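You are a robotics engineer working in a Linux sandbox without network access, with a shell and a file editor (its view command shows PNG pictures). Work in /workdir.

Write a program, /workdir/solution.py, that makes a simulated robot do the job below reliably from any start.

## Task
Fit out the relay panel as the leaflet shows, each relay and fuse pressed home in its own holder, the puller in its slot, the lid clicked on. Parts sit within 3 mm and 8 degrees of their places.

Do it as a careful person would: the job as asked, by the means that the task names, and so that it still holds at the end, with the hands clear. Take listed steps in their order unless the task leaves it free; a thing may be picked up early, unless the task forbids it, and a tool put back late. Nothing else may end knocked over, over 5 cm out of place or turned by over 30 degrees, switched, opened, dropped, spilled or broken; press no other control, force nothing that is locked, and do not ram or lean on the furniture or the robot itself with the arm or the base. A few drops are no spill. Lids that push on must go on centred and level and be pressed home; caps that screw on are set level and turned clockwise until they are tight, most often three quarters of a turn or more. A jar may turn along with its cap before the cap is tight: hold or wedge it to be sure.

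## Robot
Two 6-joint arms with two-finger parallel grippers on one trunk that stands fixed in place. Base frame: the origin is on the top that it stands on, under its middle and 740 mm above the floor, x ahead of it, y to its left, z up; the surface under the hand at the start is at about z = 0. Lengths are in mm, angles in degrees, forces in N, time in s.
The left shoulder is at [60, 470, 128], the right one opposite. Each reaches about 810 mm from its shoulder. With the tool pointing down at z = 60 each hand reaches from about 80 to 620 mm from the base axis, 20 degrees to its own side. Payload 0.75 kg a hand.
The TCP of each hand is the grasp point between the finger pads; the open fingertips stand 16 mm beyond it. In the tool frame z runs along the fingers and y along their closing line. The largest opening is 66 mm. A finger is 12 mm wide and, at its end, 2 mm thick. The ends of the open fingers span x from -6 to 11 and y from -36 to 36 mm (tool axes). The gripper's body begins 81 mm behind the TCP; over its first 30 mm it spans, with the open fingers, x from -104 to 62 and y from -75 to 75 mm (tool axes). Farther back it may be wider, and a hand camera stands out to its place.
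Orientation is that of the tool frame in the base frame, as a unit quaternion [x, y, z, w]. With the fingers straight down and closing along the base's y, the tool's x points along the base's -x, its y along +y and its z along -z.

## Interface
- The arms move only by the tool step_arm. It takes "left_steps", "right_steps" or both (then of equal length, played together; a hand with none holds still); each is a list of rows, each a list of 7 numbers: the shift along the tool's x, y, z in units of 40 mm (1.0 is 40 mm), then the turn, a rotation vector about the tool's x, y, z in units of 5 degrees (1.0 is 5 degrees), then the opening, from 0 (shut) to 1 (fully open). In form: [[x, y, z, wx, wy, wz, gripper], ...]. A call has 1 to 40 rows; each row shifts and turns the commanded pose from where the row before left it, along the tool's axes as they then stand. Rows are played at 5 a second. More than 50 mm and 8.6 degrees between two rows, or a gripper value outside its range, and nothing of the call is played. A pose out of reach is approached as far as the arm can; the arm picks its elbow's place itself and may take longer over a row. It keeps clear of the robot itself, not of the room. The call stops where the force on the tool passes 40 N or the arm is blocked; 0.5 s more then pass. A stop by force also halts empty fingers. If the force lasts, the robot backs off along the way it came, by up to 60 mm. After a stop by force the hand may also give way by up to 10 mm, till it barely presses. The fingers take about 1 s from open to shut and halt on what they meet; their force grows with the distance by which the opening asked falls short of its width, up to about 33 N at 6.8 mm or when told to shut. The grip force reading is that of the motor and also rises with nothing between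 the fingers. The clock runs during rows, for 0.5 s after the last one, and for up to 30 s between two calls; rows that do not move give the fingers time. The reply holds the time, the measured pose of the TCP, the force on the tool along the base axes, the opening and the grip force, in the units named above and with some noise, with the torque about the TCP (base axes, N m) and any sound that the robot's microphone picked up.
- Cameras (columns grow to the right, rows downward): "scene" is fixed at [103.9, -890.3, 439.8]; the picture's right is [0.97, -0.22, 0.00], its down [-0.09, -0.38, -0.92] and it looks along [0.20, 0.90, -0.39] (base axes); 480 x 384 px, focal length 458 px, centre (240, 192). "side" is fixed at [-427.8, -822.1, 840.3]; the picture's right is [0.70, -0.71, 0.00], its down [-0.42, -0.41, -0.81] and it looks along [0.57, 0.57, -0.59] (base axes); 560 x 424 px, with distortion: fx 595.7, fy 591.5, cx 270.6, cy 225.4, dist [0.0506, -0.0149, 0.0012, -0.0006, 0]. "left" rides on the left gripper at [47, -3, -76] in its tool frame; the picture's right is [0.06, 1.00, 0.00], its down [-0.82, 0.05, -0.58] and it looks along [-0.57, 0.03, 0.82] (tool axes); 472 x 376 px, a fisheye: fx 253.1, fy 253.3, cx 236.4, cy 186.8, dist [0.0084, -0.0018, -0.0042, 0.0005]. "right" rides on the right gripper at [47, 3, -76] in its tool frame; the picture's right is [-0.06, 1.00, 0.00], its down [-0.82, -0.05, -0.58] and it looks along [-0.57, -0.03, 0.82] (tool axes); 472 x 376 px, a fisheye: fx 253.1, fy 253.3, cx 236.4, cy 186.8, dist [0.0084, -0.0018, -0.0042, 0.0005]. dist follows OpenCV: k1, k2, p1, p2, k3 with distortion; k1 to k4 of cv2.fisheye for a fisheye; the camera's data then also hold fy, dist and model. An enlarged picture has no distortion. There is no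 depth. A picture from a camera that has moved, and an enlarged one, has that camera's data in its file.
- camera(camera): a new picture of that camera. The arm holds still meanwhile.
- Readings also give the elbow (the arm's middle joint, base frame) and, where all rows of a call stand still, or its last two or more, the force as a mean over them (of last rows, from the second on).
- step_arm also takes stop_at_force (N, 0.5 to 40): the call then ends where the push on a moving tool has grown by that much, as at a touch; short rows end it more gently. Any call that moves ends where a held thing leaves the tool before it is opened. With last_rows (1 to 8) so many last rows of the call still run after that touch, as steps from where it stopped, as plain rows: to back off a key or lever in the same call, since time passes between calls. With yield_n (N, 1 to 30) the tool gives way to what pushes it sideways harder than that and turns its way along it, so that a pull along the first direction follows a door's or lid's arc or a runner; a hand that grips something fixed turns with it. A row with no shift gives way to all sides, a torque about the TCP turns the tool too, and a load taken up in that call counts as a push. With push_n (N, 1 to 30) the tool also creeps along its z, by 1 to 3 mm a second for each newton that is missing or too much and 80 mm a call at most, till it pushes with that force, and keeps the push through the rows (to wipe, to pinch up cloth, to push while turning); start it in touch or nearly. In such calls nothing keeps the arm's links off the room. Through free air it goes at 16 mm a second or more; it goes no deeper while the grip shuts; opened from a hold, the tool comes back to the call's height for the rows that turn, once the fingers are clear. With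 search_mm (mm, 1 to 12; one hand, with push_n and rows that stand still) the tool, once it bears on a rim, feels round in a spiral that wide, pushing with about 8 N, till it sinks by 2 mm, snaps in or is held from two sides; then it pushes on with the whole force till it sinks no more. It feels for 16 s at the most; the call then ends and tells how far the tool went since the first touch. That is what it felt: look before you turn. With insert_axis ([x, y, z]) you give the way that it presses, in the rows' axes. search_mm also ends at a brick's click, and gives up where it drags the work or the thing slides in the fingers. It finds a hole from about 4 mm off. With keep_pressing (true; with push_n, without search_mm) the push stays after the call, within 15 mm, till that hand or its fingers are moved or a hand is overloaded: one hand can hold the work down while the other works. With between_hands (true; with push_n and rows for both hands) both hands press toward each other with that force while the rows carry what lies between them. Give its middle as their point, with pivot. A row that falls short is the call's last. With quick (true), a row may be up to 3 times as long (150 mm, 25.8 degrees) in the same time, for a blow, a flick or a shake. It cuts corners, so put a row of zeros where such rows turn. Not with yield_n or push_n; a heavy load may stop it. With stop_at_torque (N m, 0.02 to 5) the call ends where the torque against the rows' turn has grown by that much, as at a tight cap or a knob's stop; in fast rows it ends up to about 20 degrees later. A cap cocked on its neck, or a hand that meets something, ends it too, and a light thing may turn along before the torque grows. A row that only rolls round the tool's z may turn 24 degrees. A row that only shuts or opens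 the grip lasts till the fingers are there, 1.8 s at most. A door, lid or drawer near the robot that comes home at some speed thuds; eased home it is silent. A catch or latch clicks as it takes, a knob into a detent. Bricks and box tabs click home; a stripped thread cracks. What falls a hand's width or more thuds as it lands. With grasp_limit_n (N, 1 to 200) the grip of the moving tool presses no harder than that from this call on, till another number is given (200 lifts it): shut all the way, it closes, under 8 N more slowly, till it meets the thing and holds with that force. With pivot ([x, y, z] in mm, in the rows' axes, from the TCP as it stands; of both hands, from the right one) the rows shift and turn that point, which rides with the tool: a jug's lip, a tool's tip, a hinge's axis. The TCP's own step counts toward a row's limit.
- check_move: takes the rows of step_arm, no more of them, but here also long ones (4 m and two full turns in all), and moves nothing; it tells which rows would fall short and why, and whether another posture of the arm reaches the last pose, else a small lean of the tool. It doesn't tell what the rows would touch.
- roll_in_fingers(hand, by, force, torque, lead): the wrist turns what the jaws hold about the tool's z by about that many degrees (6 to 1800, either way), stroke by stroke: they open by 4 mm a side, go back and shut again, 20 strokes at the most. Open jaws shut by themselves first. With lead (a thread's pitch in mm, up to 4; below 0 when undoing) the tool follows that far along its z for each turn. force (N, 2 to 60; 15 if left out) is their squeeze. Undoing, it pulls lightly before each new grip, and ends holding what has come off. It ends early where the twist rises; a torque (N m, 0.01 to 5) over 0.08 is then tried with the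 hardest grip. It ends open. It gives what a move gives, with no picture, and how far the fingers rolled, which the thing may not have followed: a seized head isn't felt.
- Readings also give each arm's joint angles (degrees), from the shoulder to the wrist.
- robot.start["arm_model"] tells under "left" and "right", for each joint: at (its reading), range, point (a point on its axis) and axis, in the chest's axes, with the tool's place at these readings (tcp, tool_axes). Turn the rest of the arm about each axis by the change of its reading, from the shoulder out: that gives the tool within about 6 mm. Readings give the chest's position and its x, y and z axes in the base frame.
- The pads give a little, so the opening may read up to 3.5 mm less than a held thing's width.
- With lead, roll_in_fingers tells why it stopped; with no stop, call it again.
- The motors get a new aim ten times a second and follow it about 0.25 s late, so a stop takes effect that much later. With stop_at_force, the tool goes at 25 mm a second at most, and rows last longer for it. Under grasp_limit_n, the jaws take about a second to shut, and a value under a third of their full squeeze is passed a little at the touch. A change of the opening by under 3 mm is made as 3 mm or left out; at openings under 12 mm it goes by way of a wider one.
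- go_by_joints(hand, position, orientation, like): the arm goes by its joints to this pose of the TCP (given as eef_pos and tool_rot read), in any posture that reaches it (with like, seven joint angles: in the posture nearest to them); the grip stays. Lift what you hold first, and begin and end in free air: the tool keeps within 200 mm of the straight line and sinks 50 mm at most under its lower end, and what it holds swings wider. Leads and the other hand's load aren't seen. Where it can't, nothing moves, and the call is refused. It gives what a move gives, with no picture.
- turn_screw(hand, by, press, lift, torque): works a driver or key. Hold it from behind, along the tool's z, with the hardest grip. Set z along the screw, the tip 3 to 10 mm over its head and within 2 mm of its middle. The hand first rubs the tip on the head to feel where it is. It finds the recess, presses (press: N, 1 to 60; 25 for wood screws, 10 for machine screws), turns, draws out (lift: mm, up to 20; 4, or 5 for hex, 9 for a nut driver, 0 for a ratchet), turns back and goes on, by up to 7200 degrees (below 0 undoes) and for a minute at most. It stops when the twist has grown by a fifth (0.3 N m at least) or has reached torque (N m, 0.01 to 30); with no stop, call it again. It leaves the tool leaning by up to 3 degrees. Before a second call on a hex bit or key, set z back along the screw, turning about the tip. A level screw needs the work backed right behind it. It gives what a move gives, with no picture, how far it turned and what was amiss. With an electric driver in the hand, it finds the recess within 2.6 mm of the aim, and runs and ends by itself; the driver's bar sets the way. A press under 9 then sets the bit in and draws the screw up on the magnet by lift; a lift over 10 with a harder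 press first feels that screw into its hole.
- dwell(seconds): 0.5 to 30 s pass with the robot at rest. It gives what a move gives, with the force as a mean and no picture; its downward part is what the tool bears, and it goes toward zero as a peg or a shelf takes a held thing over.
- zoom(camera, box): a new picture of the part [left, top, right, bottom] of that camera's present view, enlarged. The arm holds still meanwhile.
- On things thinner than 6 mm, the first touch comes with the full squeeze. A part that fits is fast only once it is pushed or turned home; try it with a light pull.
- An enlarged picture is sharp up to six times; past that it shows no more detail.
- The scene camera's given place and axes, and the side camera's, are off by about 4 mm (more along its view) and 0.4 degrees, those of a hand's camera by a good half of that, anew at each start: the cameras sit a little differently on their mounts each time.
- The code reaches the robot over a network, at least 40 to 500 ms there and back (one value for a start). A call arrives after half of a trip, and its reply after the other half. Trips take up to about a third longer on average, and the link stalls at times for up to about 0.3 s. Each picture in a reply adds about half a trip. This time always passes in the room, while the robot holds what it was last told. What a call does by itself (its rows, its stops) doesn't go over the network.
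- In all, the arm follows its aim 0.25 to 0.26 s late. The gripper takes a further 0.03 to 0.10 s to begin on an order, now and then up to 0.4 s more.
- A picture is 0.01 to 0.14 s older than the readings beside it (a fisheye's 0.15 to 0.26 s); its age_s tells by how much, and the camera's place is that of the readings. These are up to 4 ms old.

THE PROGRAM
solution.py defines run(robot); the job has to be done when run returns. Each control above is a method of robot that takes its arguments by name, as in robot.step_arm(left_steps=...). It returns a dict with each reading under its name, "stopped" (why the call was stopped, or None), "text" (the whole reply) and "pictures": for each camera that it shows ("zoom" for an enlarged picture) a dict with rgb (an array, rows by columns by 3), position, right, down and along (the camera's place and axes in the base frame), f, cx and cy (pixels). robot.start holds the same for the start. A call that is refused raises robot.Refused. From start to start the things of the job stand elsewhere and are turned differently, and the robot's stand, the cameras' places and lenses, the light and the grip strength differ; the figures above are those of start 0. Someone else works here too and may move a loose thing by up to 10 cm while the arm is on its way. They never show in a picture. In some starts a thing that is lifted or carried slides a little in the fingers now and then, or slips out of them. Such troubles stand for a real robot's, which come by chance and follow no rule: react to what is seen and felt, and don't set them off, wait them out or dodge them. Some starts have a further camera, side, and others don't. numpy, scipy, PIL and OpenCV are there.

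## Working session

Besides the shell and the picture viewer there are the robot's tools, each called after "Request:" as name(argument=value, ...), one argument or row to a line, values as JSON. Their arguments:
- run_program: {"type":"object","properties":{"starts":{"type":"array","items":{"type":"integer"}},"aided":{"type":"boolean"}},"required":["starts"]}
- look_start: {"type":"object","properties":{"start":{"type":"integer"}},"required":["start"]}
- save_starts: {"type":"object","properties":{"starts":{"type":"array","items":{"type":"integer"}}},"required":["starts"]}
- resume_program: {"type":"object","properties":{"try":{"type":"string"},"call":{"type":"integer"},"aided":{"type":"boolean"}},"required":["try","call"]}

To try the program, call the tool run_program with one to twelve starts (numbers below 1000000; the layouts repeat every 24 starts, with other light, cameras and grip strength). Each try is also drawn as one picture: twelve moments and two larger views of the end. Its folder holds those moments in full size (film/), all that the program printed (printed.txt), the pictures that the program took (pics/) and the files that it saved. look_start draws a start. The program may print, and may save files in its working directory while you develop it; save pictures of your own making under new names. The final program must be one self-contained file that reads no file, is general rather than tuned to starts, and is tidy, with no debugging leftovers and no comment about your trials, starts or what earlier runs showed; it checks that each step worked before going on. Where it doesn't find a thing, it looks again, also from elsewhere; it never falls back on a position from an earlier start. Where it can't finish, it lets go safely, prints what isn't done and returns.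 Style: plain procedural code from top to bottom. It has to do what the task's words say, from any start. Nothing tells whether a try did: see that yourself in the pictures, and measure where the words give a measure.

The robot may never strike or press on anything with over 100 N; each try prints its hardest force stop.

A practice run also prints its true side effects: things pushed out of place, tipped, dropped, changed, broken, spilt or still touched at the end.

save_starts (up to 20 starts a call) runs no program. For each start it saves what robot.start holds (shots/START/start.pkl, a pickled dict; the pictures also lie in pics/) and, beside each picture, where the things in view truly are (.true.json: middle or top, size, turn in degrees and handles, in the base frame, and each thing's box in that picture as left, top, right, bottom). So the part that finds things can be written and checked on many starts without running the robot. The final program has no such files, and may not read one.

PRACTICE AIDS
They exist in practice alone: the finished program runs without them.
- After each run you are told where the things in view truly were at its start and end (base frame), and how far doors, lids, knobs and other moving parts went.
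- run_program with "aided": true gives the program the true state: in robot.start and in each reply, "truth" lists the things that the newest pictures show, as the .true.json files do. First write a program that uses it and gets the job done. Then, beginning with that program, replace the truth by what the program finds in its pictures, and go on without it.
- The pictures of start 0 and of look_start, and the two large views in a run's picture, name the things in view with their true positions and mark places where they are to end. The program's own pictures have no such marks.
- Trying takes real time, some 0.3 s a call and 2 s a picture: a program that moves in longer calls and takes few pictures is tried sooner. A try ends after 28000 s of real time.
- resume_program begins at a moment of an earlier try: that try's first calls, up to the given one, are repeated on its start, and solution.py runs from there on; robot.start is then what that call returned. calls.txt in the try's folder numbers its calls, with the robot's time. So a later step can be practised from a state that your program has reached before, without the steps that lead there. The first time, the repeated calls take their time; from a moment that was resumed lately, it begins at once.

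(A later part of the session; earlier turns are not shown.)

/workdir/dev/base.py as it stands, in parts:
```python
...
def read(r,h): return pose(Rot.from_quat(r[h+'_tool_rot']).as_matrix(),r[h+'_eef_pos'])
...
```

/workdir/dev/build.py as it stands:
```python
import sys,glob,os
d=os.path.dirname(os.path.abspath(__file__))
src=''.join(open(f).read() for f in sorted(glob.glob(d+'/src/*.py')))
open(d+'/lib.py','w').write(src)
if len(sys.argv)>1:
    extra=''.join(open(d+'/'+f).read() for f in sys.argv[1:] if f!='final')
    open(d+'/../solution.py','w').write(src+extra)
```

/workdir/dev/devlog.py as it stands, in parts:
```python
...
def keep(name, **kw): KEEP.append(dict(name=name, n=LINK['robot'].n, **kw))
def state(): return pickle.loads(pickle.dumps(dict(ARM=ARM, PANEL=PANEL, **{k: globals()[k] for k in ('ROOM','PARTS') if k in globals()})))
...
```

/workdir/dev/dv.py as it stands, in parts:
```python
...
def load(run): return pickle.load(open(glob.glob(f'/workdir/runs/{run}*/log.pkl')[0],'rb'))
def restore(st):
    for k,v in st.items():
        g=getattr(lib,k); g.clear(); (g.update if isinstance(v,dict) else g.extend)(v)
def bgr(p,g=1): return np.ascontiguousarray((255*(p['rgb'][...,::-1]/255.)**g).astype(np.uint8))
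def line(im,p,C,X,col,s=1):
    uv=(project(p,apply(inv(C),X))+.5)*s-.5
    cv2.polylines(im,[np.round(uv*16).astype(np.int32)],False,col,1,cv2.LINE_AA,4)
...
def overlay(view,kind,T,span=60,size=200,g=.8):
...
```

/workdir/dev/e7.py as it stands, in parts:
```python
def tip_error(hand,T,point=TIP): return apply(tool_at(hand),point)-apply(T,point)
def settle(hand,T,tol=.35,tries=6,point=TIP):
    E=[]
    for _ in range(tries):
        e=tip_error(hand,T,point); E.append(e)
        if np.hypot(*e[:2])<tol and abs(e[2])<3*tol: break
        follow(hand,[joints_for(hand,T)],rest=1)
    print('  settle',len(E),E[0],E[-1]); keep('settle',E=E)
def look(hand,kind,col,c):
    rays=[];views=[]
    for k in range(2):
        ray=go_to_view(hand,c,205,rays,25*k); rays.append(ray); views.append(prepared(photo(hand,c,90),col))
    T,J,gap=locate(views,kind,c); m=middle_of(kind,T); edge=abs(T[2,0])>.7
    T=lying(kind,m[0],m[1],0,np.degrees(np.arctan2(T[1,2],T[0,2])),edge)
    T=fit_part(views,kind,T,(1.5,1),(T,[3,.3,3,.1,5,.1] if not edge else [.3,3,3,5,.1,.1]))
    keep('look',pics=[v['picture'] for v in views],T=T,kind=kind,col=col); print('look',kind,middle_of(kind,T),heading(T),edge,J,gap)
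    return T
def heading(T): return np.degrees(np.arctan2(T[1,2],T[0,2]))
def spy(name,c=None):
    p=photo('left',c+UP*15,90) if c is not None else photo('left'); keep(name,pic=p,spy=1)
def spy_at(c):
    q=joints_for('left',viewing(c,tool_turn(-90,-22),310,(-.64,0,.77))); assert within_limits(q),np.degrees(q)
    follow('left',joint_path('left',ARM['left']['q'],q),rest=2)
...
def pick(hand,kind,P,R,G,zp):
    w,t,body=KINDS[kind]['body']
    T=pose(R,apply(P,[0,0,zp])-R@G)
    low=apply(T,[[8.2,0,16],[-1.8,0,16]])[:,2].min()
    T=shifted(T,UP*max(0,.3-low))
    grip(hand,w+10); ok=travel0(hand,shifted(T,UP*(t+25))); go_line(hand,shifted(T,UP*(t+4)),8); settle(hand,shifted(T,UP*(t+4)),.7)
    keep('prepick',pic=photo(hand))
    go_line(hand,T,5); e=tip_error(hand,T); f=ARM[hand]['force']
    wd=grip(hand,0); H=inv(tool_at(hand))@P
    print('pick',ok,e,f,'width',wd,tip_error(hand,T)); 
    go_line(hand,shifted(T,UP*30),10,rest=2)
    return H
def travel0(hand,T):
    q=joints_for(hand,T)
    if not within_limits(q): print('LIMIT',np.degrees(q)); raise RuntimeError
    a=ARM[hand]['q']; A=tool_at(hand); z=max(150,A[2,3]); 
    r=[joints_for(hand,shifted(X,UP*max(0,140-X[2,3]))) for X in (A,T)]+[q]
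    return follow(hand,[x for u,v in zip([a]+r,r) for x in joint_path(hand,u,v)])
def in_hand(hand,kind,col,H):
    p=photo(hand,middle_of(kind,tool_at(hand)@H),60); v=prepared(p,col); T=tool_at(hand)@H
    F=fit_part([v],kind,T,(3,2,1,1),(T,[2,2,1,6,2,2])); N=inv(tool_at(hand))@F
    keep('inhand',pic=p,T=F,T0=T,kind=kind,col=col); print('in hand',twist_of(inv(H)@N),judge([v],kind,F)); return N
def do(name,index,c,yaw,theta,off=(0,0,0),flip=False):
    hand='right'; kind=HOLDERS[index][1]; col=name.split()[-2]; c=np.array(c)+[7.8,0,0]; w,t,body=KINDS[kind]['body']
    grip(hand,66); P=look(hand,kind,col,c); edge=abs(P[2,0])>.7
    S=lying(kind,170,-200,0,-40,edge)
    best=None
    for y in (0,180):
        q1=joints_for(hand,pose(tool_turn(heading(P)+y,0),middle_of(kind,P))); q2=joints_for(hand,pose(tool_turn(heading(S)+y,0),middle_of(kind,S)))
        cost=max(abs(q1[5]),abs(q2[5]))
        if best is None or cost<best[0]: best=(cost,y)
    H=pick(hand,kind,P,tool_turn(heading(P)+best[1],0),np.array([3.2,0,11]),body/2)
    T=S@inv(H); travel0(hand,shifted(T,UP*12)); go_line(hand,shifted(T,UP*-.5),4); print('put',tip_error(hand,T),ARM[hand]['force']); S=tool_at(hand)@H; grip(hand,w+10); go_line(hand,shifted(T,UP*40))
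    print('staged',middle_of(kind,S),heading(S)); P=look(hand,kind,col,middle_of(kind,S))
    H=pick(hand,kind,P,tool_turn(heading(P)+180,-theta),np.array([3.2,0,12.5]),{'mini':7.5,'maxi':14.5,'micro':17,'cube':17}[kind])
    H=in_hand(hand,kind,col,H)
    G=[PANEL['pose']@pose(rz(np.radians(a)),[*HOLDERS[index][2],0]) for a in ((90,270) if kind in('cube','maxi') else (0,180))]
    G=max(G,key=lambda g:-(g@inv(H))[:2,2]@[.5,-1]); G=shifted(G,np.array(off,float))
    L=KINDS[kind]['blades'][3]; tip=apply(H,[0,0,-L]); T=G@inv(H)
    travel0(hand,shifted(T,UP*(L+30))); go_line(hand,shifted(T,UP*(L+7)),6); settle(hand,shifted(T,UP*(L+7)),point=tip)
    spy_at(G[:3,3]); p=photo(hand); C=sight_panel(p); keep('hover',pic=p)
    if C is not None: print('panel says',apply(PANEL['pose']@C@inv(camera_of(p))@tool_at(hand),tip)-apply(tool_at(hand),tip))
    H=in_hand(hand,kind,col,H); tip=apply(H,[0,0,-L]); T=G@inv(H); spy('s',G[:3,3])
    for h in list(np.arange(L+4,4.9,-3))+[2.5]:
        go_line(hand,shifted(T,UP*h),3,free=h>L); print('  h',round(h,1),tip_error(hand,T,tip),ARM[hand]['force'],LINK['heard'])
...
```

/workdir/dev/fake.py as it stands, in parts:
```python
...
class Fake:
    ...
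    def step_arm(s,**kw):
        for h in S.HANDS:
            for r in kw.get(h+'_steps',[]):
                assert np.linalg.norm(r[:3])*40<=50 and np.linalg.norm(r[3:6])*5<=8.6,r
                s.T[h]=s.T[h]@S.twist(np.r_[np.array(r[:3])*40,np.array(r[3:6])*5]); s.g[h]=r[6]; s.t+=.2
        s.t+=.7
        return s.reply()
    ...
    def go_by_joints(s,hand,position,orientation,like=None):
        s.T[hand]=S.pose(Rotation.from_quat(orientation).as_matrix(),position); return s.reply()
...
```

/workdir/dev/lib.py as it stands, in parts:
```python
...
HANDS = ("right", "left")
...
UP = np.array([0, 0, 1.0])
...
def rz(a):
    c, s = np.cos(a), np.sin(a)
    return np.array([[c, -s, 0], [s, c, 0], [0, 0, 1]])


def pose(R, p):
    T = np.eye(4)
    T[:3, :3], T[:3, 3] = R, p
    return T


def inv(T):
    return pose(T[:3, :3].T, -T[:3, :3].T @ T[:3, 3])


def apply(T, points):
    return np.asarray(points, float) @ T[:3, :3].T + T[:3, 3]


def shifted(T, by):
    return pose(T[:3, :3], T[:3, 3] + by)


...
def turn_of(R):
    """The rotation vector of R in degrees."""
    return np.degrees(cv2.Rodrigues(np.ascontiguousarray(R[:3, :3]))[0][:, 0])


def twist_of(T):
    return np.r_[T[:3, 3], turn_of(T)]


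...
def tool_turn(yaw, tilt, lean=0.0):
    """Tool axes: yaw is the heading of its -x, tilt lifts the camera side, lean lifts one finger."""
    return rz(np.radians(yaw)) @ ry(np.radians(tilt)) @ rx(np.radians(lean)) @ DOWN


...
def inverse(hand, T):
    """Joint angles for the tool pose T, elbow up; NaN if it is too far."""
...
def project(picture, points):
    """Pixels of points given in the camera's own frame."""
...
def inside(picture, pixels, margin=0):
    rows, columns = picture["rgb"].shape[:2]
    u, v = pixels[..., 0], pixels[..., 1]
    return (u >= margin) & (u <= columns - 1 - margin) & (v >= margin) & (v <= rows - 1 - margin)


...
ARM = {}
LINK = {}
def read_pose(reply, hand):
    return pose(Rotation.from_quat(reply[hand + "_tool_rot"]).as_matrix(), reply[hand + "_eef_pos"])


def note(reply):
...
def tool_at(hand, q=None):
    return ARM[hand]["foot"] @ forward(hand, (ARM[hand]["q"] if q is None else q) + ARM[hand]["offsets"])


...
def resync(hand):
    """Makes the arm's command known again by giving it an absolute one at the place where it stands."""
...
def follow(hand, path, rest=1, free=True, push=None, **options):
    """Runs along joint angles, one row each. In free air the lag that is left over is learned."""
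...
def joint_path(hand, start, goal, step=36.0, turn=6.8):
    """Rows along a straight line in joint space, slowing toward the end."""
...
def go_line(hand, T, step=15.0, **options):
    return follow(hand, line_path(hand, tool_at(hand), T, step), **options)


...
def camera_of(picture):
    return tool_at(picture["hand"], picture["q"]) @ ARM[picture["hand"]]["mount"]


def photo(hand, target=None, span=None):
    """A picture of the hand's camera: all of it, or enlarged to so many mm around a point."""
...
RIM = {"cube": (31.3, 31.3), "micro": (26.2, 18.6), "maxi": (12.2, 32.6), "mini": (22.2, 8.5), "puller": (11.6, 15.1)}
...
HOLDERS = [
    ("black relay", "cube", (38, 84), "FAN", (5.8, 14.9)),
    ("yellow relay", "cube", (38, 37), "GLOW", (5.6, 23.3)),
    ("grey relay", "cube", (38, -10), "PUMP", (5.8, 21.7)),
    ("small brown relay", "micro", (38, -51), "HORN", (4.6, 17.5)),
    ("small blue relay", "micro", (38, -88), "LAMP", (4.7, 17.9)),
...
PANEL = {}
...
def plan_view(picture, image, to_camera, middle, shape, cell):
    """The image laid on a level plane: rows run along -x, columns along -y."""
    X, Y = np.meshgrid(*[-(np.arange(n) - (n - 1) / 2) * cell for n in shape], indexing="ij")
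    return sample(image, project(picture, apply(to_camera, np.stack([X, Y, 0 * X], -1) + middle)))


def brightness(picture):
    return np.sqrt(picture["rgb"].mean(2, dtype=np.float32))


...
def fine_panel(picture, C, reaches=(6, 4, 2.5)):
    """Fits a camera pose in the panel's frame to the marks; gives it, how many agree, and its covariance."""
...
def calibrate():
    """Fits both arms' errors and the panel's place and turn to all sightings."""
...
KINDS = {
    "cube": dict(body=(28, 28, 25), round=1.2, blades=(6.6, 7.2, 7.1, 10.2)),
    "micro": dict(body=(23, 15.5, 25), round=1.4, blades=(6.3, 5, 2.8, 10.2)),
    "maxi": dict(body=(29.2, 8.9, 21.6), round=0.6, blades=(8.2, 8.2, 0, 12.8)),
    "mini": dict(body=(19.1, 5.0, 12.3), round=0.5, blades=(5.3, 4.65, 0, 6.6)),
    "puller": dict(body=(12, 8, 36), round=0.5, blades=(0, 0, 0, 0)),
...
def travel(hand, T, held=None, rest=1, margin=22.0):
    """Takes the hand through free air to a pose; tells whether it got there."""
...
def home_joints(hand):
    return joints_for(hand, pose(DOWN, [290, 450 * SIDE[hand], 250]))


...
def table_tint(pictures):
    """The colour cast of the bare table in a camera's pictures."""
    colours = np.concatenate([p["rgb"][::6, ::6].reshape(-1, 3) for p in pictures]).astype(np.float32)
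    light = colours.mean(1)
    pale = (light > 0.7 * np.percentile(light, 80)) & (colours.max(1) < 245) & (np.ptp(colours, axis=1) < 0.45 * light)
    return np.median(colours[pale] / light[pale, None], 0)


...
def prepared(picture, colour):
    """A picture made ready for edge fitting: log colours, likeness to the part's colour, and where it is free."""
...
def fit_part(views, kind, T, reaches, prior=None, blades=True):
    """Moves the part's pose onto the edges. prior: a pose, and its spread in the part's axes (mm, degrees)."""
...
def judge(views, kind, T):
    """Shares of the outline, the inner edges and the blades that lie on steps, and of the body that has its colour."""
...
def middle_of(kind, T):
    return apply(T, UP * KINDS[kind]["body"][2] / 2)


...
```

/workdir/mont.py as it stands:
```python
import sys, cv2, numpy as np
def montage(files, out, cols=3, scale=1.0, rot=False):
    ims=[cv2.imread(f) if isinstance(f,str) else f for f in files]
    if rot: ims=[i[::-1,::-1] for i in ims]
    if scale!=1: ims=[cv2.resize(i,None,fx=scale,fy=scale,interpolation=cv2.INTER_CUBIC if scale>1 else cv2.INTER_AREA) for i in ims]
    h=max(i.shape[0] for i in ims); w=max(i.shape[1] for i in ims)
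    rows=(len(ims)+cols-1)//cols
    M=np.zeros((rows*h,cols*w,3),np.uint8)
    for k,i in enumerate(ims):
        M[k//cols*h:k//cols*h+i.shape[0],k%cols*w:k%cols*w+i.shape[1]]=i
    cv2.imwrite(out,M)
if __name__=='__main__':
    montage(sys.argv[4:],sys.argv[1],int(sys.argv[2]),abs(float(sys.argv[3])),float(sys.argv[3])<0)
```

View /tmp/a.png

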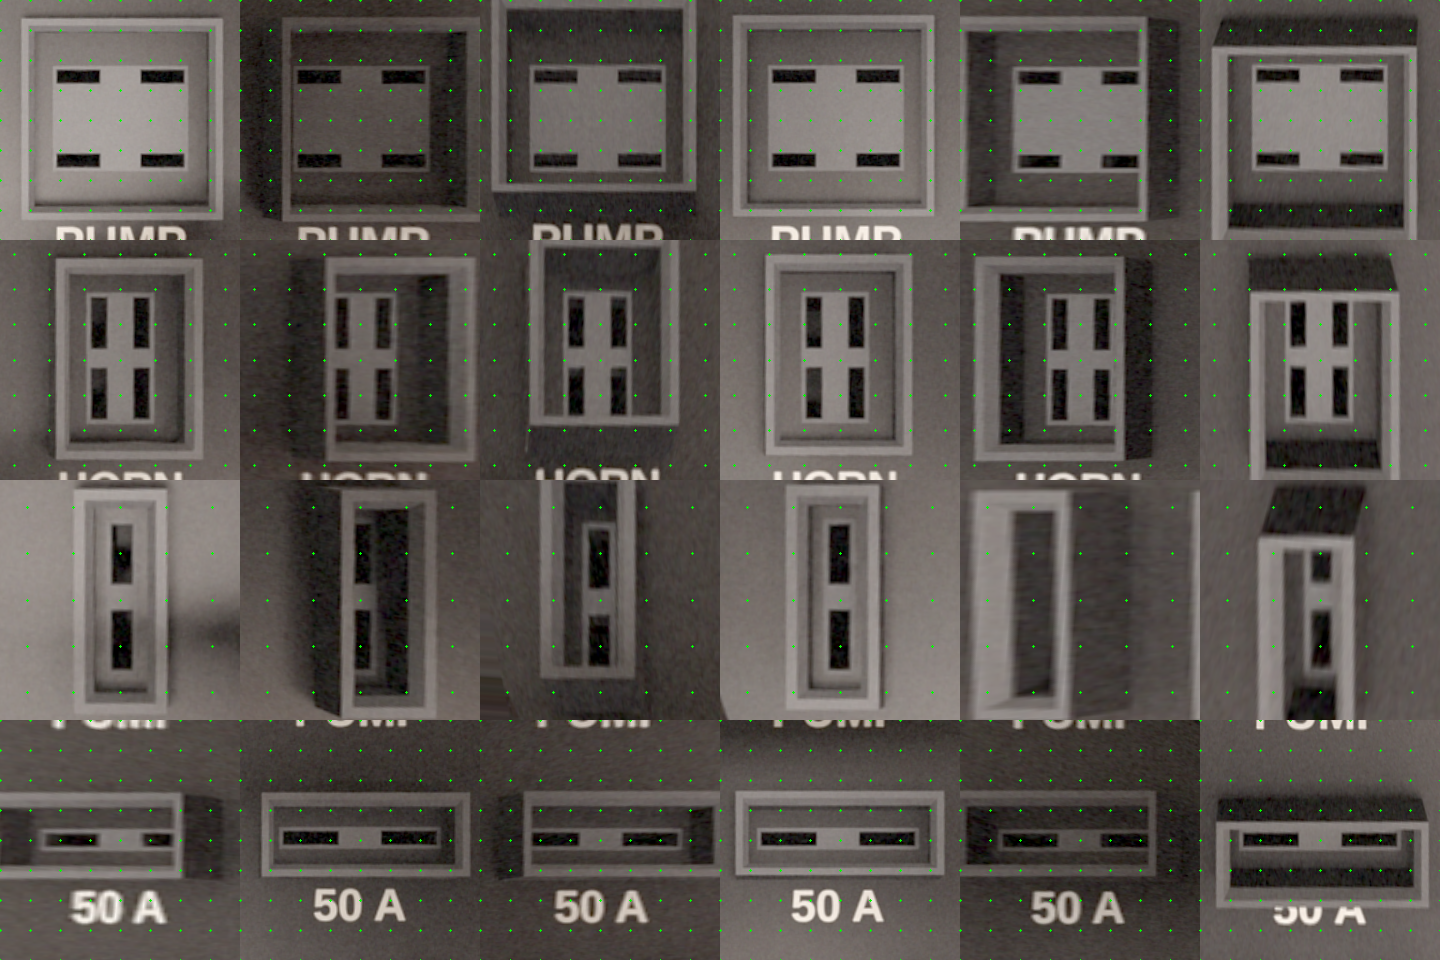

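```bash
cd /workdir/dev && cat > t6.py <<'E'
from dv import *
D=load('015_start0'); restore([k for k in D['keep'] if k['name']=='state'][-1]['st'])
S=[k for k in D['keep'] if k['name']=='sock' and k['C'] is not None]
calibrate()
rows=[]
for idx,span,pics in ((2,40,S[:6]),(3,34,S[:6]),(14,26,S[6:]),(7,40,S[6:]),(18,24,S[6:12])):
    c=np.array([*HOLDERS[idx][2],0.]); cell=span/200; kind=HOLDERS[idx][1]
    pics=[k for k in pics if inside(k['pic'],project(k['pic'],apply(inv(camera_of(k['pic']))@PANEL['pose'],c)),30)][:6]
    best=[]
    for z in np.arange(1,11,.25):
        V=[]
        for k in pics:
            p=k['pic']; v=plan_view(p,brightness(p),inv(camera_of(p))@PANEL['pose'],c+UP*z,(200,200),cell); V.append(v-cv2.GaussianBlur(v,(0,0),1./cell))
        X,Y=np.meshgrid(*[-(np.arange(200)-99.5)*cell]*2,indexing='ij'); m=abs(np.maximum(abs(X)-RIM[kind][0]/2,abs(Y)-RIM[kind][1]/2))<1.8
        best.append((np.mean(np.mean(V,0)[m]**2),z))
    z=max(best)[1]; print(kind,len(pics),z,[round(float(b[0]),2) for b in best[::2]])
    row=[]
    for k in pics:
        p=k['pic']; v=plan_view(p,bgr(p,.55),inv(camera_of(p))@PANEL['pose'],c+UP*z,(200,200),cell).copy()
        for a in np.arange(-20,21,5):
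            for b in np.arange(-20,21,5): cv2.circle(v,(int(100+a/cell),int(100+b/cell)),1,(0,255,0),-1)
        row.append(v)
    rows.append(np.hstack(row+[row[0]*0]*(6-len(row))))
cv2.imwrite('/tmp/a.png',np.vstack(rows))
E
python3 t6.py
```

```text
cube 6 3.5 [0.27, 0.34, 0.33, 0.35, 0.48, 0.61, 0.37, 0.34, 0.39, 0.29, 0.27, 0.3, 0.32, 0.26, 0.21, 0.17, 0.18, 0.16, 0.14, 0.15]
micro 6 3.5 [0.24, 0.29, 0.33, 0.36, 0.51, 0.75, 0.52, 0.31, 0.33, 0.41, 0.44, 0.37, 0.33, 0.31, 0.28, 0.24, 0.21, 0.19, 0.17, 0.16]
mini 6 3.5 [0.26, 0.28, 0.34, 0.36, 0.54, 0.89, 0.48, 0.34, 0.33, 0.33, 0.3, 0.3, 0.21, 0.2, 0.19, 0.15, 0.18, 0.15, 0.19, 0.19]
maxi 6 3.5 [0.54, 0.56, 0.61, 0.62, 0.65, 0.72, 0.59, 0.55, 0.51, 0.47, 0.43, 0.38, 0.34, 0.3, 0.27, 0.26, 0.22, 0.19, 0.17, 0.17]
puller 6 3.5 [0.31, 0.34, 0.4, 0.54, 0.68, 1.05, 0.57, 0.29, 0.36, 0.42, 0.39, 0.36, 0.29, 0.26, 0.2, 0.16, 0.16, 0.17, 0.16, 0.18]
```

View /tmp/a.png

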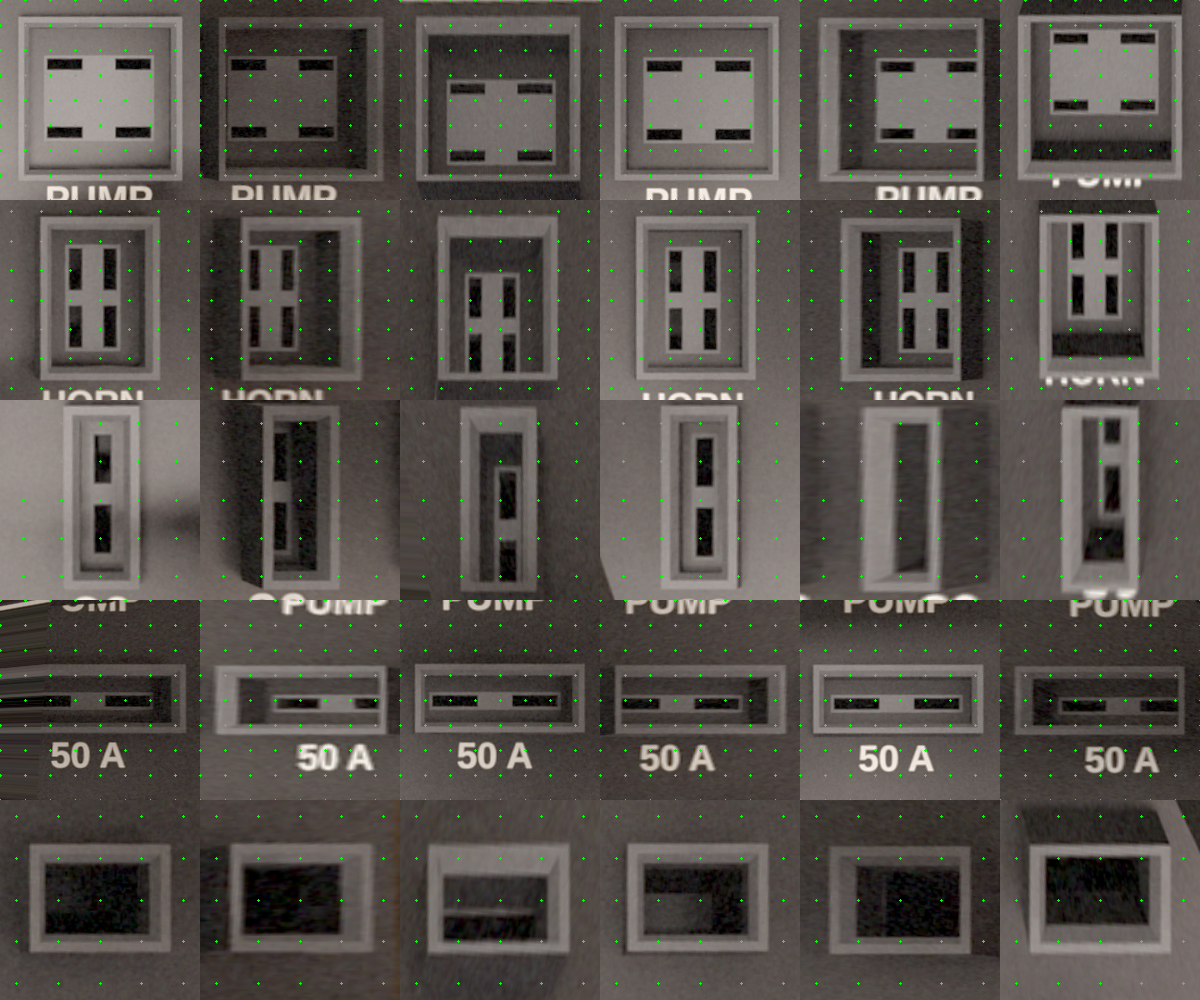

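```bash
cd /workdir/dev && sed -n '1,9p' ../runs/014_start0/printed.txt | cut -c1-130; cat > t7.py <<'E'
from dv import *
D=load('014_start0'); restore(pickle.load(open('st.pkl','rb'))[0])
for h in HANDS: ARM[h]['tint']=np.array([1.12,.99,.88])
K=[k for k in D['keep'] if 'pic' in k and k['name']!='prepick']
ims=[]
for i,j in ((2,2),(3,2),(4,5),(5,5),(11,11),(12,11),(13,14),(14,14)):
    k=K[j]; v=prepared(K[i]['pic'],k['col']); ims.append(overlay(v,k['kind'],k['T'],64 if i<9 else 40,380,.6))
    print(i,twist_of(inv(PANEL['pose'])@k['T']))
cv2.imwrite('/tmp/a.png',np.vstack([np.hstack(ims[:4]),np.hstack(ims[4:])]))
E
python3 t7.py
```

```text
look cube [ 121.66 -312.73   13.71] -86.77312008184197 True [0.81 0.27 0.44 0.74] 0.12911823812367196
  settle 6 [0.87 1.01 0.29] [0.24 1.54 0.91]
pick True [-1.29  1.35  0.27] [1.3 0.4 2.9] width 26.9 [-1.41  1.08 -0.16]
put [-0.    0.37 -0.48] [0.8 1.  3.6]
staged [ 170.   -199.64   13.51] -40.06213886274344
look cube [ 169.79 -199.84   13.74] -40.036421283868194 True [0.82 0.34 0.52 0.88] 0.17449052520554642
  settle 6 [-0.66  0.53  0.26] [-0.5   0.96  0.89]
pick True [ 0.77 -0.14 -0.03] [1.7 1.1 1.5] width 26.9 [ 0.78  0.07 -0.13]
in hand [ 0.24  0.45 -0.84 -0.99 -0.71  0.17] [0.65 0.   0.   0.6 ]
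2 [ 36.02  88.49  16.63   1.58   2.65 -89.63]
3 [ 36.02  88.49  16.63   1.58   2.65 -89.63]
4 [ 39.18  87.6    7.51   1.78  -1.07 -89.09]
5 [ 39.18  87.6    7.51   1.78  -1.07 -89.09]
11 [-41.16  69.29  13.01   0.56   7.56 179.58]
12 [-41.16  69.29  13.01   0.56   7.56 179.58]
13 [-40.62  71.7    8.37  -0.62   0.69 179.91]
14 [-40.62  71.7    8.37  -0.62   0.69 179.91]
```

View /tmp/a.png

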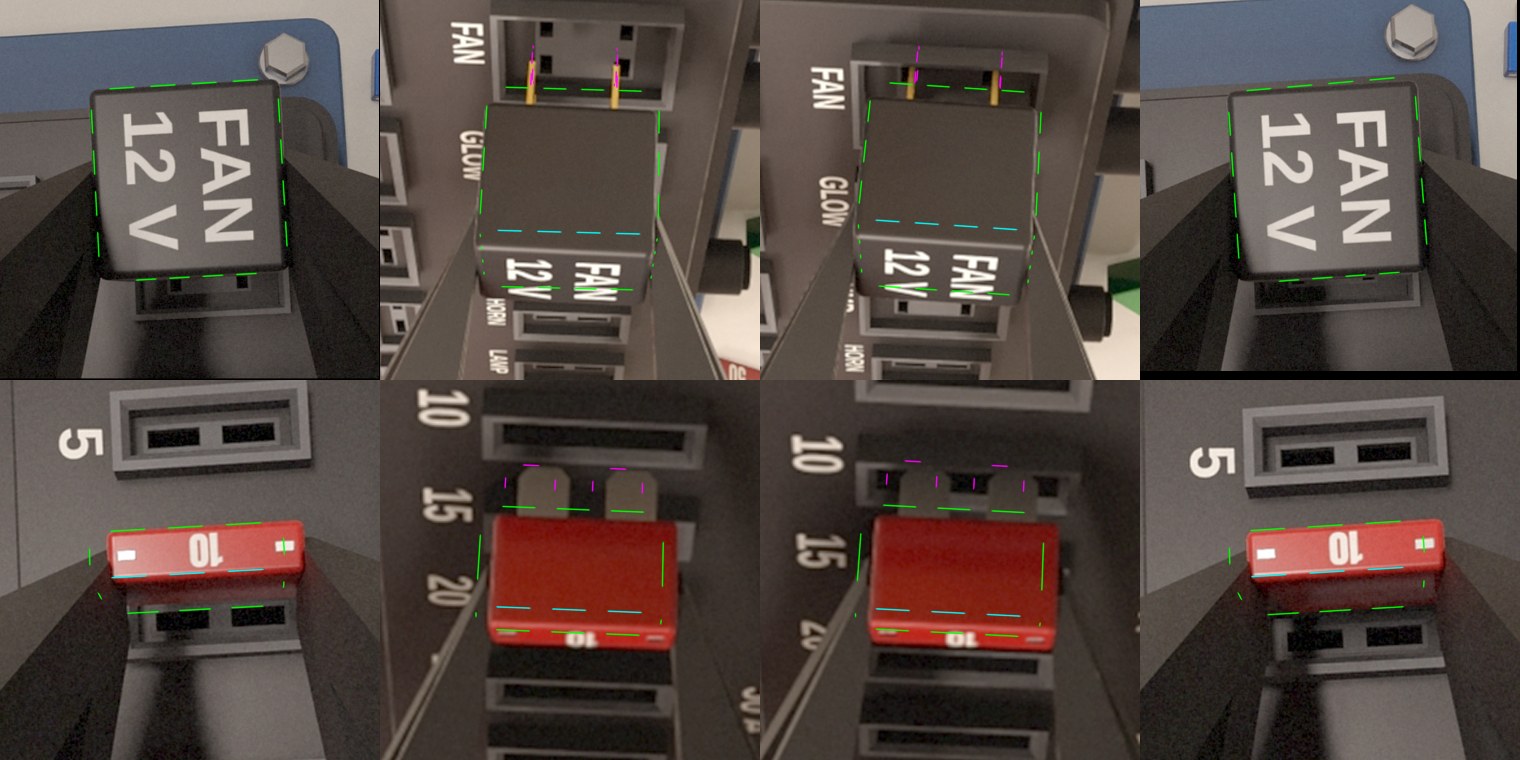

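```bash
cd /workdir/dev && cat > t7.py <<'E'
from dv import *
D=load('014_start0'); restore(pickle.load(open('st.pkl','rb'))[0])
K=[k for k in D['keep'] if 'pic' in k and k['name']!='prepick']
def rims(p,C):
    im=bgr(p,.6)
    for _,kind,(x,y),_,_ in HOLDERS:
        a,b=np.array(RIM[kind])/2+1
        X=np.array([[x-a,y-b,3.5],[x+a,y-b,3.5],[x+a,y+b,3.5],[x-a,y+b,3.5],[x-a,y-b,3.5]])
        if apply(inv(C),X)[:,2].min()>10: line(im,p,C,X,(0,255,0))
    return im
ims=[]
for i in (1,2,3,10):
    p=K[i]['pic']; C=inv(PANEL['pose'])@camera_of(p); F,n,cov=fine_panel(p,C,(4,2.5,2.5))
    print(i,n,np.degrees(p['q']),twist_of(F@inv(C)), apply(F@inv(C),[38,84,10])-[38,84,10],None if cov is None else np.sqrt(np.diag(cov)))
    im=rims(p,C); ims.append(cv2.resize(im,(int(im.shape[1]*420/im.shape[0]),420),interpolation=cv2.INTER_AREA))
cv2.imwrite('/tmp/a.png',np.hstack(ims[:3]))
E
python3 t7.py
```

```text
1 0 [ 54.66  30.94  83.13  35.45  40.31 120.15] [-0.14  0.37  0.14  0.27 -0.5  -0.06] [-0.13  0.28  0.87] None
2 0 [ 54.66  30.94  83.13  35.45  40.31 120.15] [-0.  0.  0.  0.  0.  0.] [-0.  0.  0.] None
3 14 [ 27.45  -4.3  117.46  20.48  60.12 -71.28] [ 0.3  -0.25 -0.26  0.04 -0.   -0.12] [ 0.47 -0.33 -0.2 ] [0.16 1.74 0.73 0.16 0.32 0.09]
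10 13 [ 61.18  22.82 100.17  40.48  30.25 118.71] [ 0.1   0.32  0.31 -0.14 -0.34 -0.03] [0.08 0.33 0.33] [0.04 0.06 0.22 0.14 0.29 0.04]
```

View /tmp/a.png

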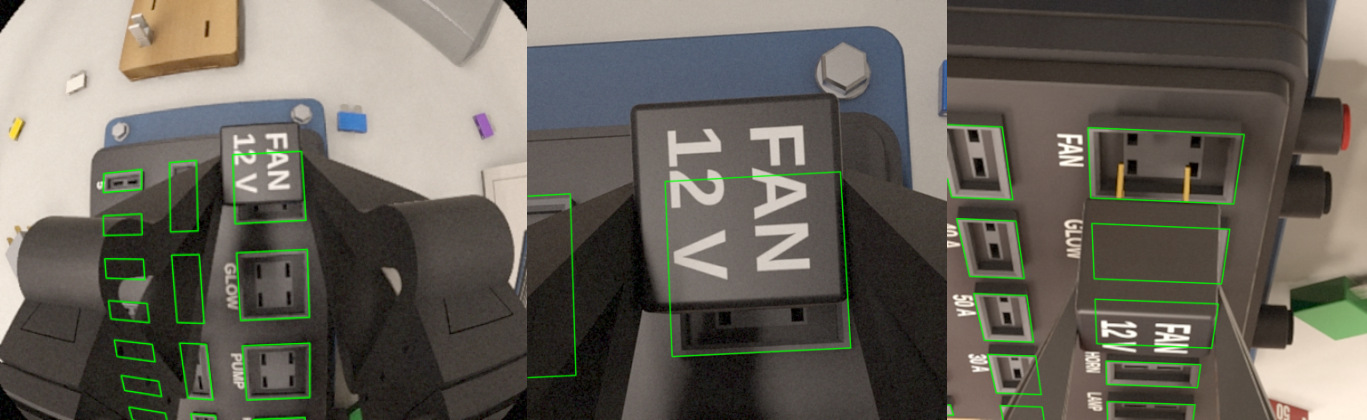

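```bash
cd /workdir/dev && cat > t7.py <<'E'
from dv import *
D=load('014_start0'); restore(pickle.load(open('st.pkl','rb'))[0])
for h in HANDS: ARM[h]['tint']=np.array([1.12,.99,.88])
K=[k for k in D['keep'] if 'pic' in k and k['name']!='prepick']
looks=[k for k in D['keep'] if k['name']=='look']
ims=[]
for (i,j),lk in (((2,3),1),((5,4),1),((11,12),3),((14,13),3)):
    k=K[i]; V=[prepared(K[a]['pic'],k['col']) for a in (i,j)]
    for v in V: v['free'][:]=1
    T=k['T']; best=[]
    for dz in (0,2,4):
      for dx in (0,2):
        F=fit_part(V,k['kind'],shifted(T,[dx,0,dz]),(2,1.5,1,1,.6)); best.append((judge(V,k['kind'],F)@[1,.5,.5,0],dz,dx,F))
    F=max(best)[3]; tool=tool_at('right',K[i]['pic']['q'])
    g=[l for l in D['log'] if l['n']>looks[lk]['n'] and l['name']=='step_arm' and l['r']['right_grip_width']<28][0]
    H0=inv(tool_at('right',inverse('right',read_pose(g['r'],'right'))))@looks[lk]['T']
    print(i,round(max(best)[0],2),'vs pick',twist_of(inv(H0)@inv(tool)@F),'tool y',(inv(tool)@F@[0,0,KINDS[k['kind']]['body'][2]-6,1])[:3],'panel',twist_of(inv(PANEL['pose'])@F)[:3])
    if i in(2,11): ims+=[overlay(v,k['kind'],F,56 if i<9 else 34,380,.6) for v in V]
cv2.imwrite('/tmp/a.png',np.hstack(ims))
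E
python3 t7.py
```

```text
2 1.13 vs pick [-2.19  0.75  1.37  0.3   5.69  0.98] tool y [ 5.03  1.2  10.46] panel [36.35 88.95 19.08]
5 1.04 vs pick [-2.56  0.97  1.19 -0.03  6.09  2.7 ] tool y [ 5.09  1.55 10.76] panel [38.97 88.42  9.45]
11 1.13 vs pick [-1.4   1.12  1.42  5.63  0.08  0.05] tool y [ 5.47  0.89 15.04] panel [-39.75  68.96  14.33]
14 1.12 vs pick [-1.48  1.14  1.3   6.88 -0.68  0.49] tool y [ 5.49  1.05 15.22] panel [-39.15  71.36   9.53]
```

View /tmp/a.png

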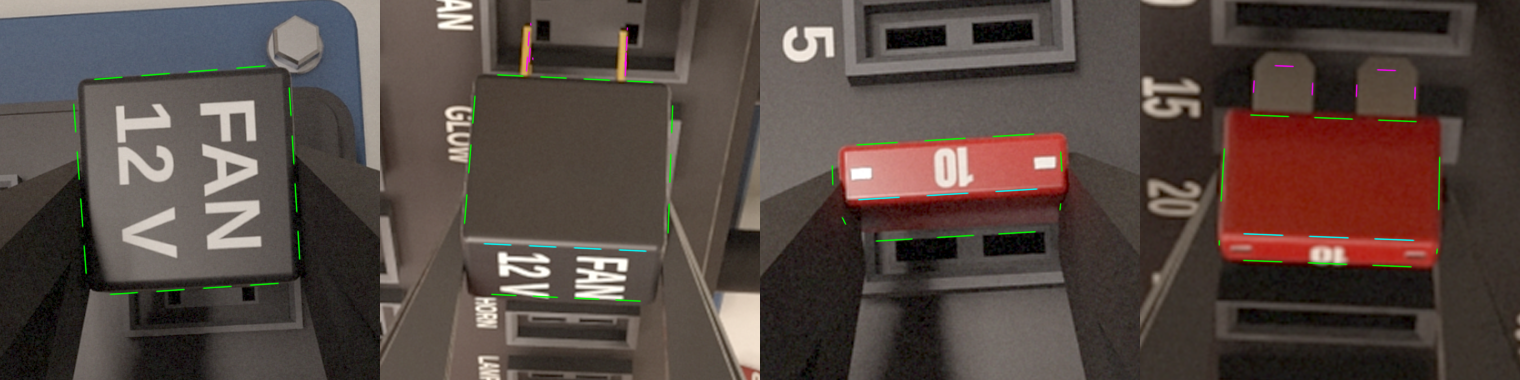

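```bash
cd /workdir/dev && python3 - <<'E'
s=open('e7.py').read()
s=s.replace("    print('  settle',len(E),E[0],E[-1]); keep('settle',E=E)","    keep('settle',E=E)")
s=s.replace("def settle(hand,T,tol=.35,tries=6","def settle(hand,T,tol=.6,tries=3")
s=s.replace("H=inv(tool_at(hand))@P\n","H=inv(tool_at(hand))@P; H[1,3]=0.7\n")
s=s.replace("; print('look',kind,middle_of(kind,T),heading(T),edge,J,gap)","").replace("    print('pick',ok,e,f,'width',wd,tip_error(hand,T)); \n","")
s=s.replace("print('put',tip_error(hand,T),ARM[hand]['force']); ","").replace("print('staged',middle_of(kind,S),heading(S)); ","")
a=s.index("    H=in_hand(hand,kind,col,H)\n    G=")
s=s[:a]+'''    def own(): keep('own',pic=photo(hand,middle_of(kind,tool_at(hand)@H),60),H=H,kind=kind,col=col)
    robot=LINK['robot']
    own(); note(robot.dwell(seconds=12)); own()
    G=[PANEL['pose']@pose(rz(np.radians(a)),[*HOLDERS[index][2],0]) for a in ((90,270) if kind in('cube','maxi') else (0,180))]
    G=max(G,key=lambda g:-(g@inv(H))[:2,2]@[.5,-1]); G=shifted(G,np.array(off,float))
    L=KINDS[kind]['blades'][3]; tip=apply(H,[0,0,-L]); T=G@inv(H)
    travel0(hand,shifted(T,UP*(L+30))); go_line(hand,shifted(T,UP*(L+7)),6); settle(hand,shifted(T,UP*(L+7)),point=tip)
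    spy_at(G[:3,3]); own(); spy('s',G[:3,3])
    go_line(hand,shifted(T,UP*(L+2)),3,free=False)
    print(name,tip_error(hand,T,tip))
    for k in range(3):
        t0=robot.last['clock']
        r=note(robot.step_arm(right_steps=[[0,0,0,0,0,0,0]]*3,push_n=force,search_mm=3,insert_axis=(tool_at(hand)[:3,:3].T@-UP).tolist()))
        print('  ',round(r['clock']-t0,1),tip_error(hand,T,tip),ARM[hand]['force'],r['text'].split('clock')[0][:250].strip(),[l for l in r['text'].split('\\n')[2:] if 'sound' in l or 'click' in l])
        own(); spy('s',G[:3,3])
        if tip_error(hand,T,tip)[2]<1.5: break
    up=(tool_at(hand)[:3,:3].T@UP).tolist()
    note(robot.step_arm(right_steps=[[0,0,0,0,0,0,(w+7)/66]]*2)); ARM[hand]['grip']=(w+7)/66
    note(robot.step_arm(right_steps=[[*[.4*u for u in up],0,0,0,(w+7)/66]]*3)); resync(hand); spy('s',G[:3,3])
    follow('left',joint_path('left',ARM['left']['q'],home_joints('left')))
def main(robot):
    LINK.update(robot=robot,heard=0); restore(pickle.load(open('/workdir/dev/st.pkl','rb'))[0]); note(robot.start)
    for h in HANDS: resync(h)
    for h in HANDS: ARM[h]['tint']=table_tint([photo(h)])
    do('small red fuse',13,(172,-122,3),0,52,(1,1,0))
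    do('large red fuse',7,(375,-227,4),0,52,(1,1,0))
    do('black relay',0,(113,-308,14),0,52)
    keep('state',st=state())
'''
s=s.replace("off=(0,0,0),flip=False","off=(0,0,0),force=15")
open('e9.py','w').write(s)
E
python3 build.py devlog.py e9.py; cd /workdir; python3 -c "import solution"
```

```text
(no output)
```

Request:
resume_program(
  try="012_start0",
  call=136,
)

```text
start 0: the program ran to its end; ended at 344 s after 51 calls; force stops 0; side effects: panel fuse is still touched; picture: runs/016_start0/film.png
truly, at the start (base frame, mm): fuse puller middle [253.0, 169.0, 22.0], turned -90.0 degrees; black relay middle [113.0, -308.0, 14.0], turned 94.0 degrees; yellow relay middle [329.0, -166.0, 20.0], turned -77.0 degrees; grey relay middle [150.0, 24.0, 14.0], turned 129.0 degrees; small brown relay middle [443.0, -183.0, 8.0], turned -4.0 degrees; small blue relay middle [378.0, -448.0, 8.0], turned -29.0 degrees; large blue fuse middle [412.0, -346.0, 4.0], turned -99.0 degrees; large orange fuse middle [163.0, -374.0, 4.0], turned -78.0 degrees; large red fuse middle [375.0, -227.0, 4.0], turned 143.0 degrees; large green fuse middle [399.0, -100.0, 4.0], turned -52.0 degrees; small orange fuse middle [279.0, 383.0, 3.0], turned -108.0 degrees; small red fuse middle [122.0, 339.0, 3.0], turned -132.0 degrees; small blue fuse middle [420.0, 13.0, 3.0], turned 62.0 degrees; small yellow fuse middle [107.0, 131.0, 3.0], turned 59.0 degrees; small red fuse middle [172.0, -122.0, 3.0], turned -139.0 degrees; small green fuse middle [454.0, -97.0, 3.0], turned 70.0 degrees
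truly, at the end (base frame, mm): fuse puller middle [253.0, 169.0, 22.0], turned -90.0 degrees; black relay middle [113.0, -308.0, 14.0], turned 94.0 degrees; yellow relay middle [329.0, -166.0, 20.0], turned -77.0 degrees; grey relay middle [150.0, 24.0, 14.0], turned 129.0 degrees; small brown relay middle [443.0, -183.0, 8.0], turned -4.0 degrees; small blue relay middle [378.0, -448.0, 8.0], turned -29.0 degrees; large blue fuse middle [412.0, -346.0, 4.0], turned -99.0 degrees; large orange fuse middle [163.0, -374.0, 4.0], turned -78.0 degrees; large red fuse middle [375.0, -227.0, 4.0], turned 143.0 degrees; large green fuse middle [399.0, -100.0, 4.0], turned -52.0 degrees; small orange fuse middle [279.0, 383.0, 3.0], turned -108.0 degrees; small red fuse middle [122.0, 339.0, 3.0], turned -132.0 degrees; small blue fuse middle [420.0, 13.0, 3.0], turned 62.0 degrees; small yellow fuse middle [107.0, 131.0, 3.0], turned 59.0 degrees; small red fuse middle [257.0, -27.0, 41.0], turned -180.0 degrees; small green fuse middle [454.0, -97.0, 3.0], turned 70.0 degrees
small red fuse [ 1.12  0.97 10.61]
   3.7 [0.55 2.93 1.87] [-1.36 -1.37  8.87]  []
Traceback (most recent call last):
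  File "solution.py", line 964, in run
    try: main(p)
         ~~~~^^^
  File "solution.py", line 1052, in main
    do('small red fuse',13,(172,-122,3),0,52,(1,1,0))
    ~~^^^^^^^^^^^^^^^^^^^^^^^^^^^^^^^^^^^^^^^^^^^^^^^
  File "solution.py", line 1039, in do
    t0=robot.last['clock']
       ~~~~~~~~~~^^^^^^^^^
KeyError: 'clock'
Traceback (most recent call last):
  File "solution.py", line 964, in run
    try: main(p)
         ~~~~^^^
  File "solution.py", line 1052, in main
    do('small red fuse',13,(172,-122,3),0,52,(1,1,0))
    ~~^^^^^^^^^^^^^^^^^^^^^^^^^^^^^^^^^^^^^^^^^^^^^^^
  File "solution.py", line 1039, in do
    t0=robot.last['clock']
       ~~~~~~~~~~^^^^^^^^^
KeyError: 'clock'

calls 51 clock 344.2 real 168 cpu 1
```

```bash
cd /workdir/dev && cat > t8.py <<'E'
from dv import *
import sys
D=load(sys.argv[1])
for l in D['log']:
    if 'search_mm' in l['kw']: print(l['n'],[x for x in l['r']['text'].split('\n') if not x.startswith(('left','right','chest','clock'))])
K=[k for k in D['keep'] if 'pic' in k and k['name']!='prepick']
n=int(sys.argv[2]); s=1560//n
ims=[cv2.resize(bgr(k['pic'],.65),(s,s),interpolation=cv2.INTER_AREA) for k in K]
ims+=[ims[0]*0]*(-len(ims)%n)
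cv2.imwrite('/tmp/a.png',np.vstack([np.hstack(ims[i:i+n]) for i in range(0,len(ims),n)]))
E
python3 t8.py 016 6
```

```text
49 ['the right tool went since the first touch: [-0.7, 1.6, -7.4]', 'hardest press of base, trunk or arm so far: 71 N', 'stops so far: 1', 'stopped in row 3 (right hand): it sank and bears again, or is held from two sides; the commanded pose is now the measured one']
```

View /tmp/a.png

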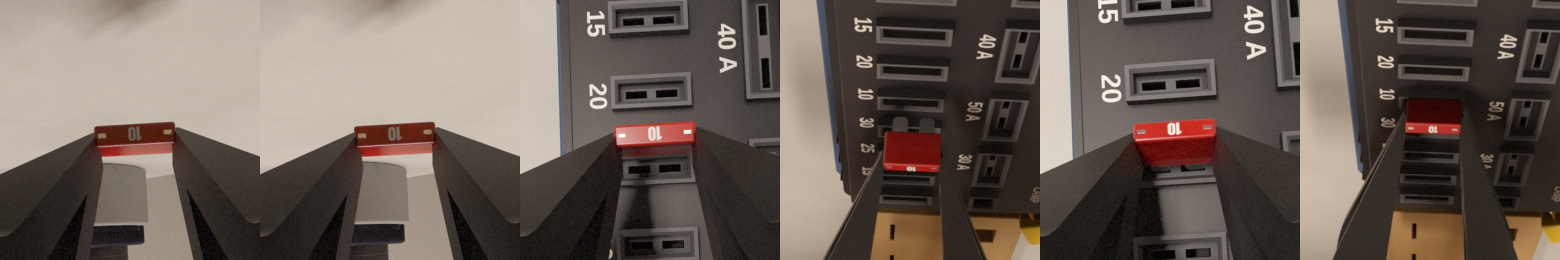

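```bash
cd /workdir/dev && cat > e8.py <<'E'
def main(robot):
    LINK.update(robot=robot,heard=0); restore(pickle.load(open('/workdir/dev/st.pkl','rb'))[0]); note(robot.start)
    for h in HANDS: resync(h)
    hand='right'; P=PANEL['pose']; T=pose(tool_turn(-90,38),apply(P,[-39,0,140])); travel(hand,T,rest=2,margin=5)
    dn=T[:3,:3].T@-UP
    def run(name,n,f):
        X=[]
        for k in range(n):
            r=note(f(k)); X.append(np.r_[r['right_eef_pos'],turn_of(read_pose(r,hand)@inv(T))])
        d=np.diff(X,axis=0); print(name,'mean',d.mean(0)[:3],'jit',d.std(0)/1.41); keep(name,X=X)
    row=lambda v,w=(0,0,0):[*(np.array(v)/40).tolist(),*(np.array(w)/5).tolist(),1.]
    Z=[row([0,0,0])]
    robot.step_arm(right_steps=[row(dn*3)]*3+Z)
    for s in (0,.01,.1,.3,1,3):
        run(f'step {s}',14 if s<3 else 10,lambda k:robot.step_arm(right_steps=[row(dn*s)]+Z))
    robot.step_arm(right_steps=[row(-dn*35)]*2+[row(dn*3)]*4+Z)
    run('10x0.1',12,lambda k:robot.step_arm(right_steps=[row(dn*.1)]*10+Z))
    run('norest',12,lambda k:robot.step_arm(right_steps=[row(dn*1)]))
    run('stopf',12,lambda k:robot.step_arm(right_steps=[row(dn*1)]+Z,stop_at_force=10))
    run('yield',12,lambda k:robot.step_arm(right_steps=[row(dn*1)]+Z,yield_n=20))
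    robot.step_arm(right_steps=[row(-dn*35)]*2+[row(dn*3)]*4+Z)
    run('roll',10,lambda k:robot.step_arm(right_steps=[row([0,0,0],[0,0,.05])]+Z))
    run('updown',12,lambda k:robot.step_arm(right_steps=[row(-dn*12),row(dn*6),row(dn*3),row(dn*3)]+Z))
    run('updownslow',12,lambda k:robot.step_arm(right_steps=[row(-dn*14)]+[row(dn*1)]*14+Z))
    Q=Rotation.from_matrix(T[:3,:3]).as_quat().tolist()
    run('joints',12,lambda k:robot.go_by_joints(hand=hand,position=(T[:3,3]-UP*k).tolist(),orientation=Q))
E
python3 build.py devlog.py e8.py; cd /workdir; python3 -c "import solution"
```

```text
(no output)
```

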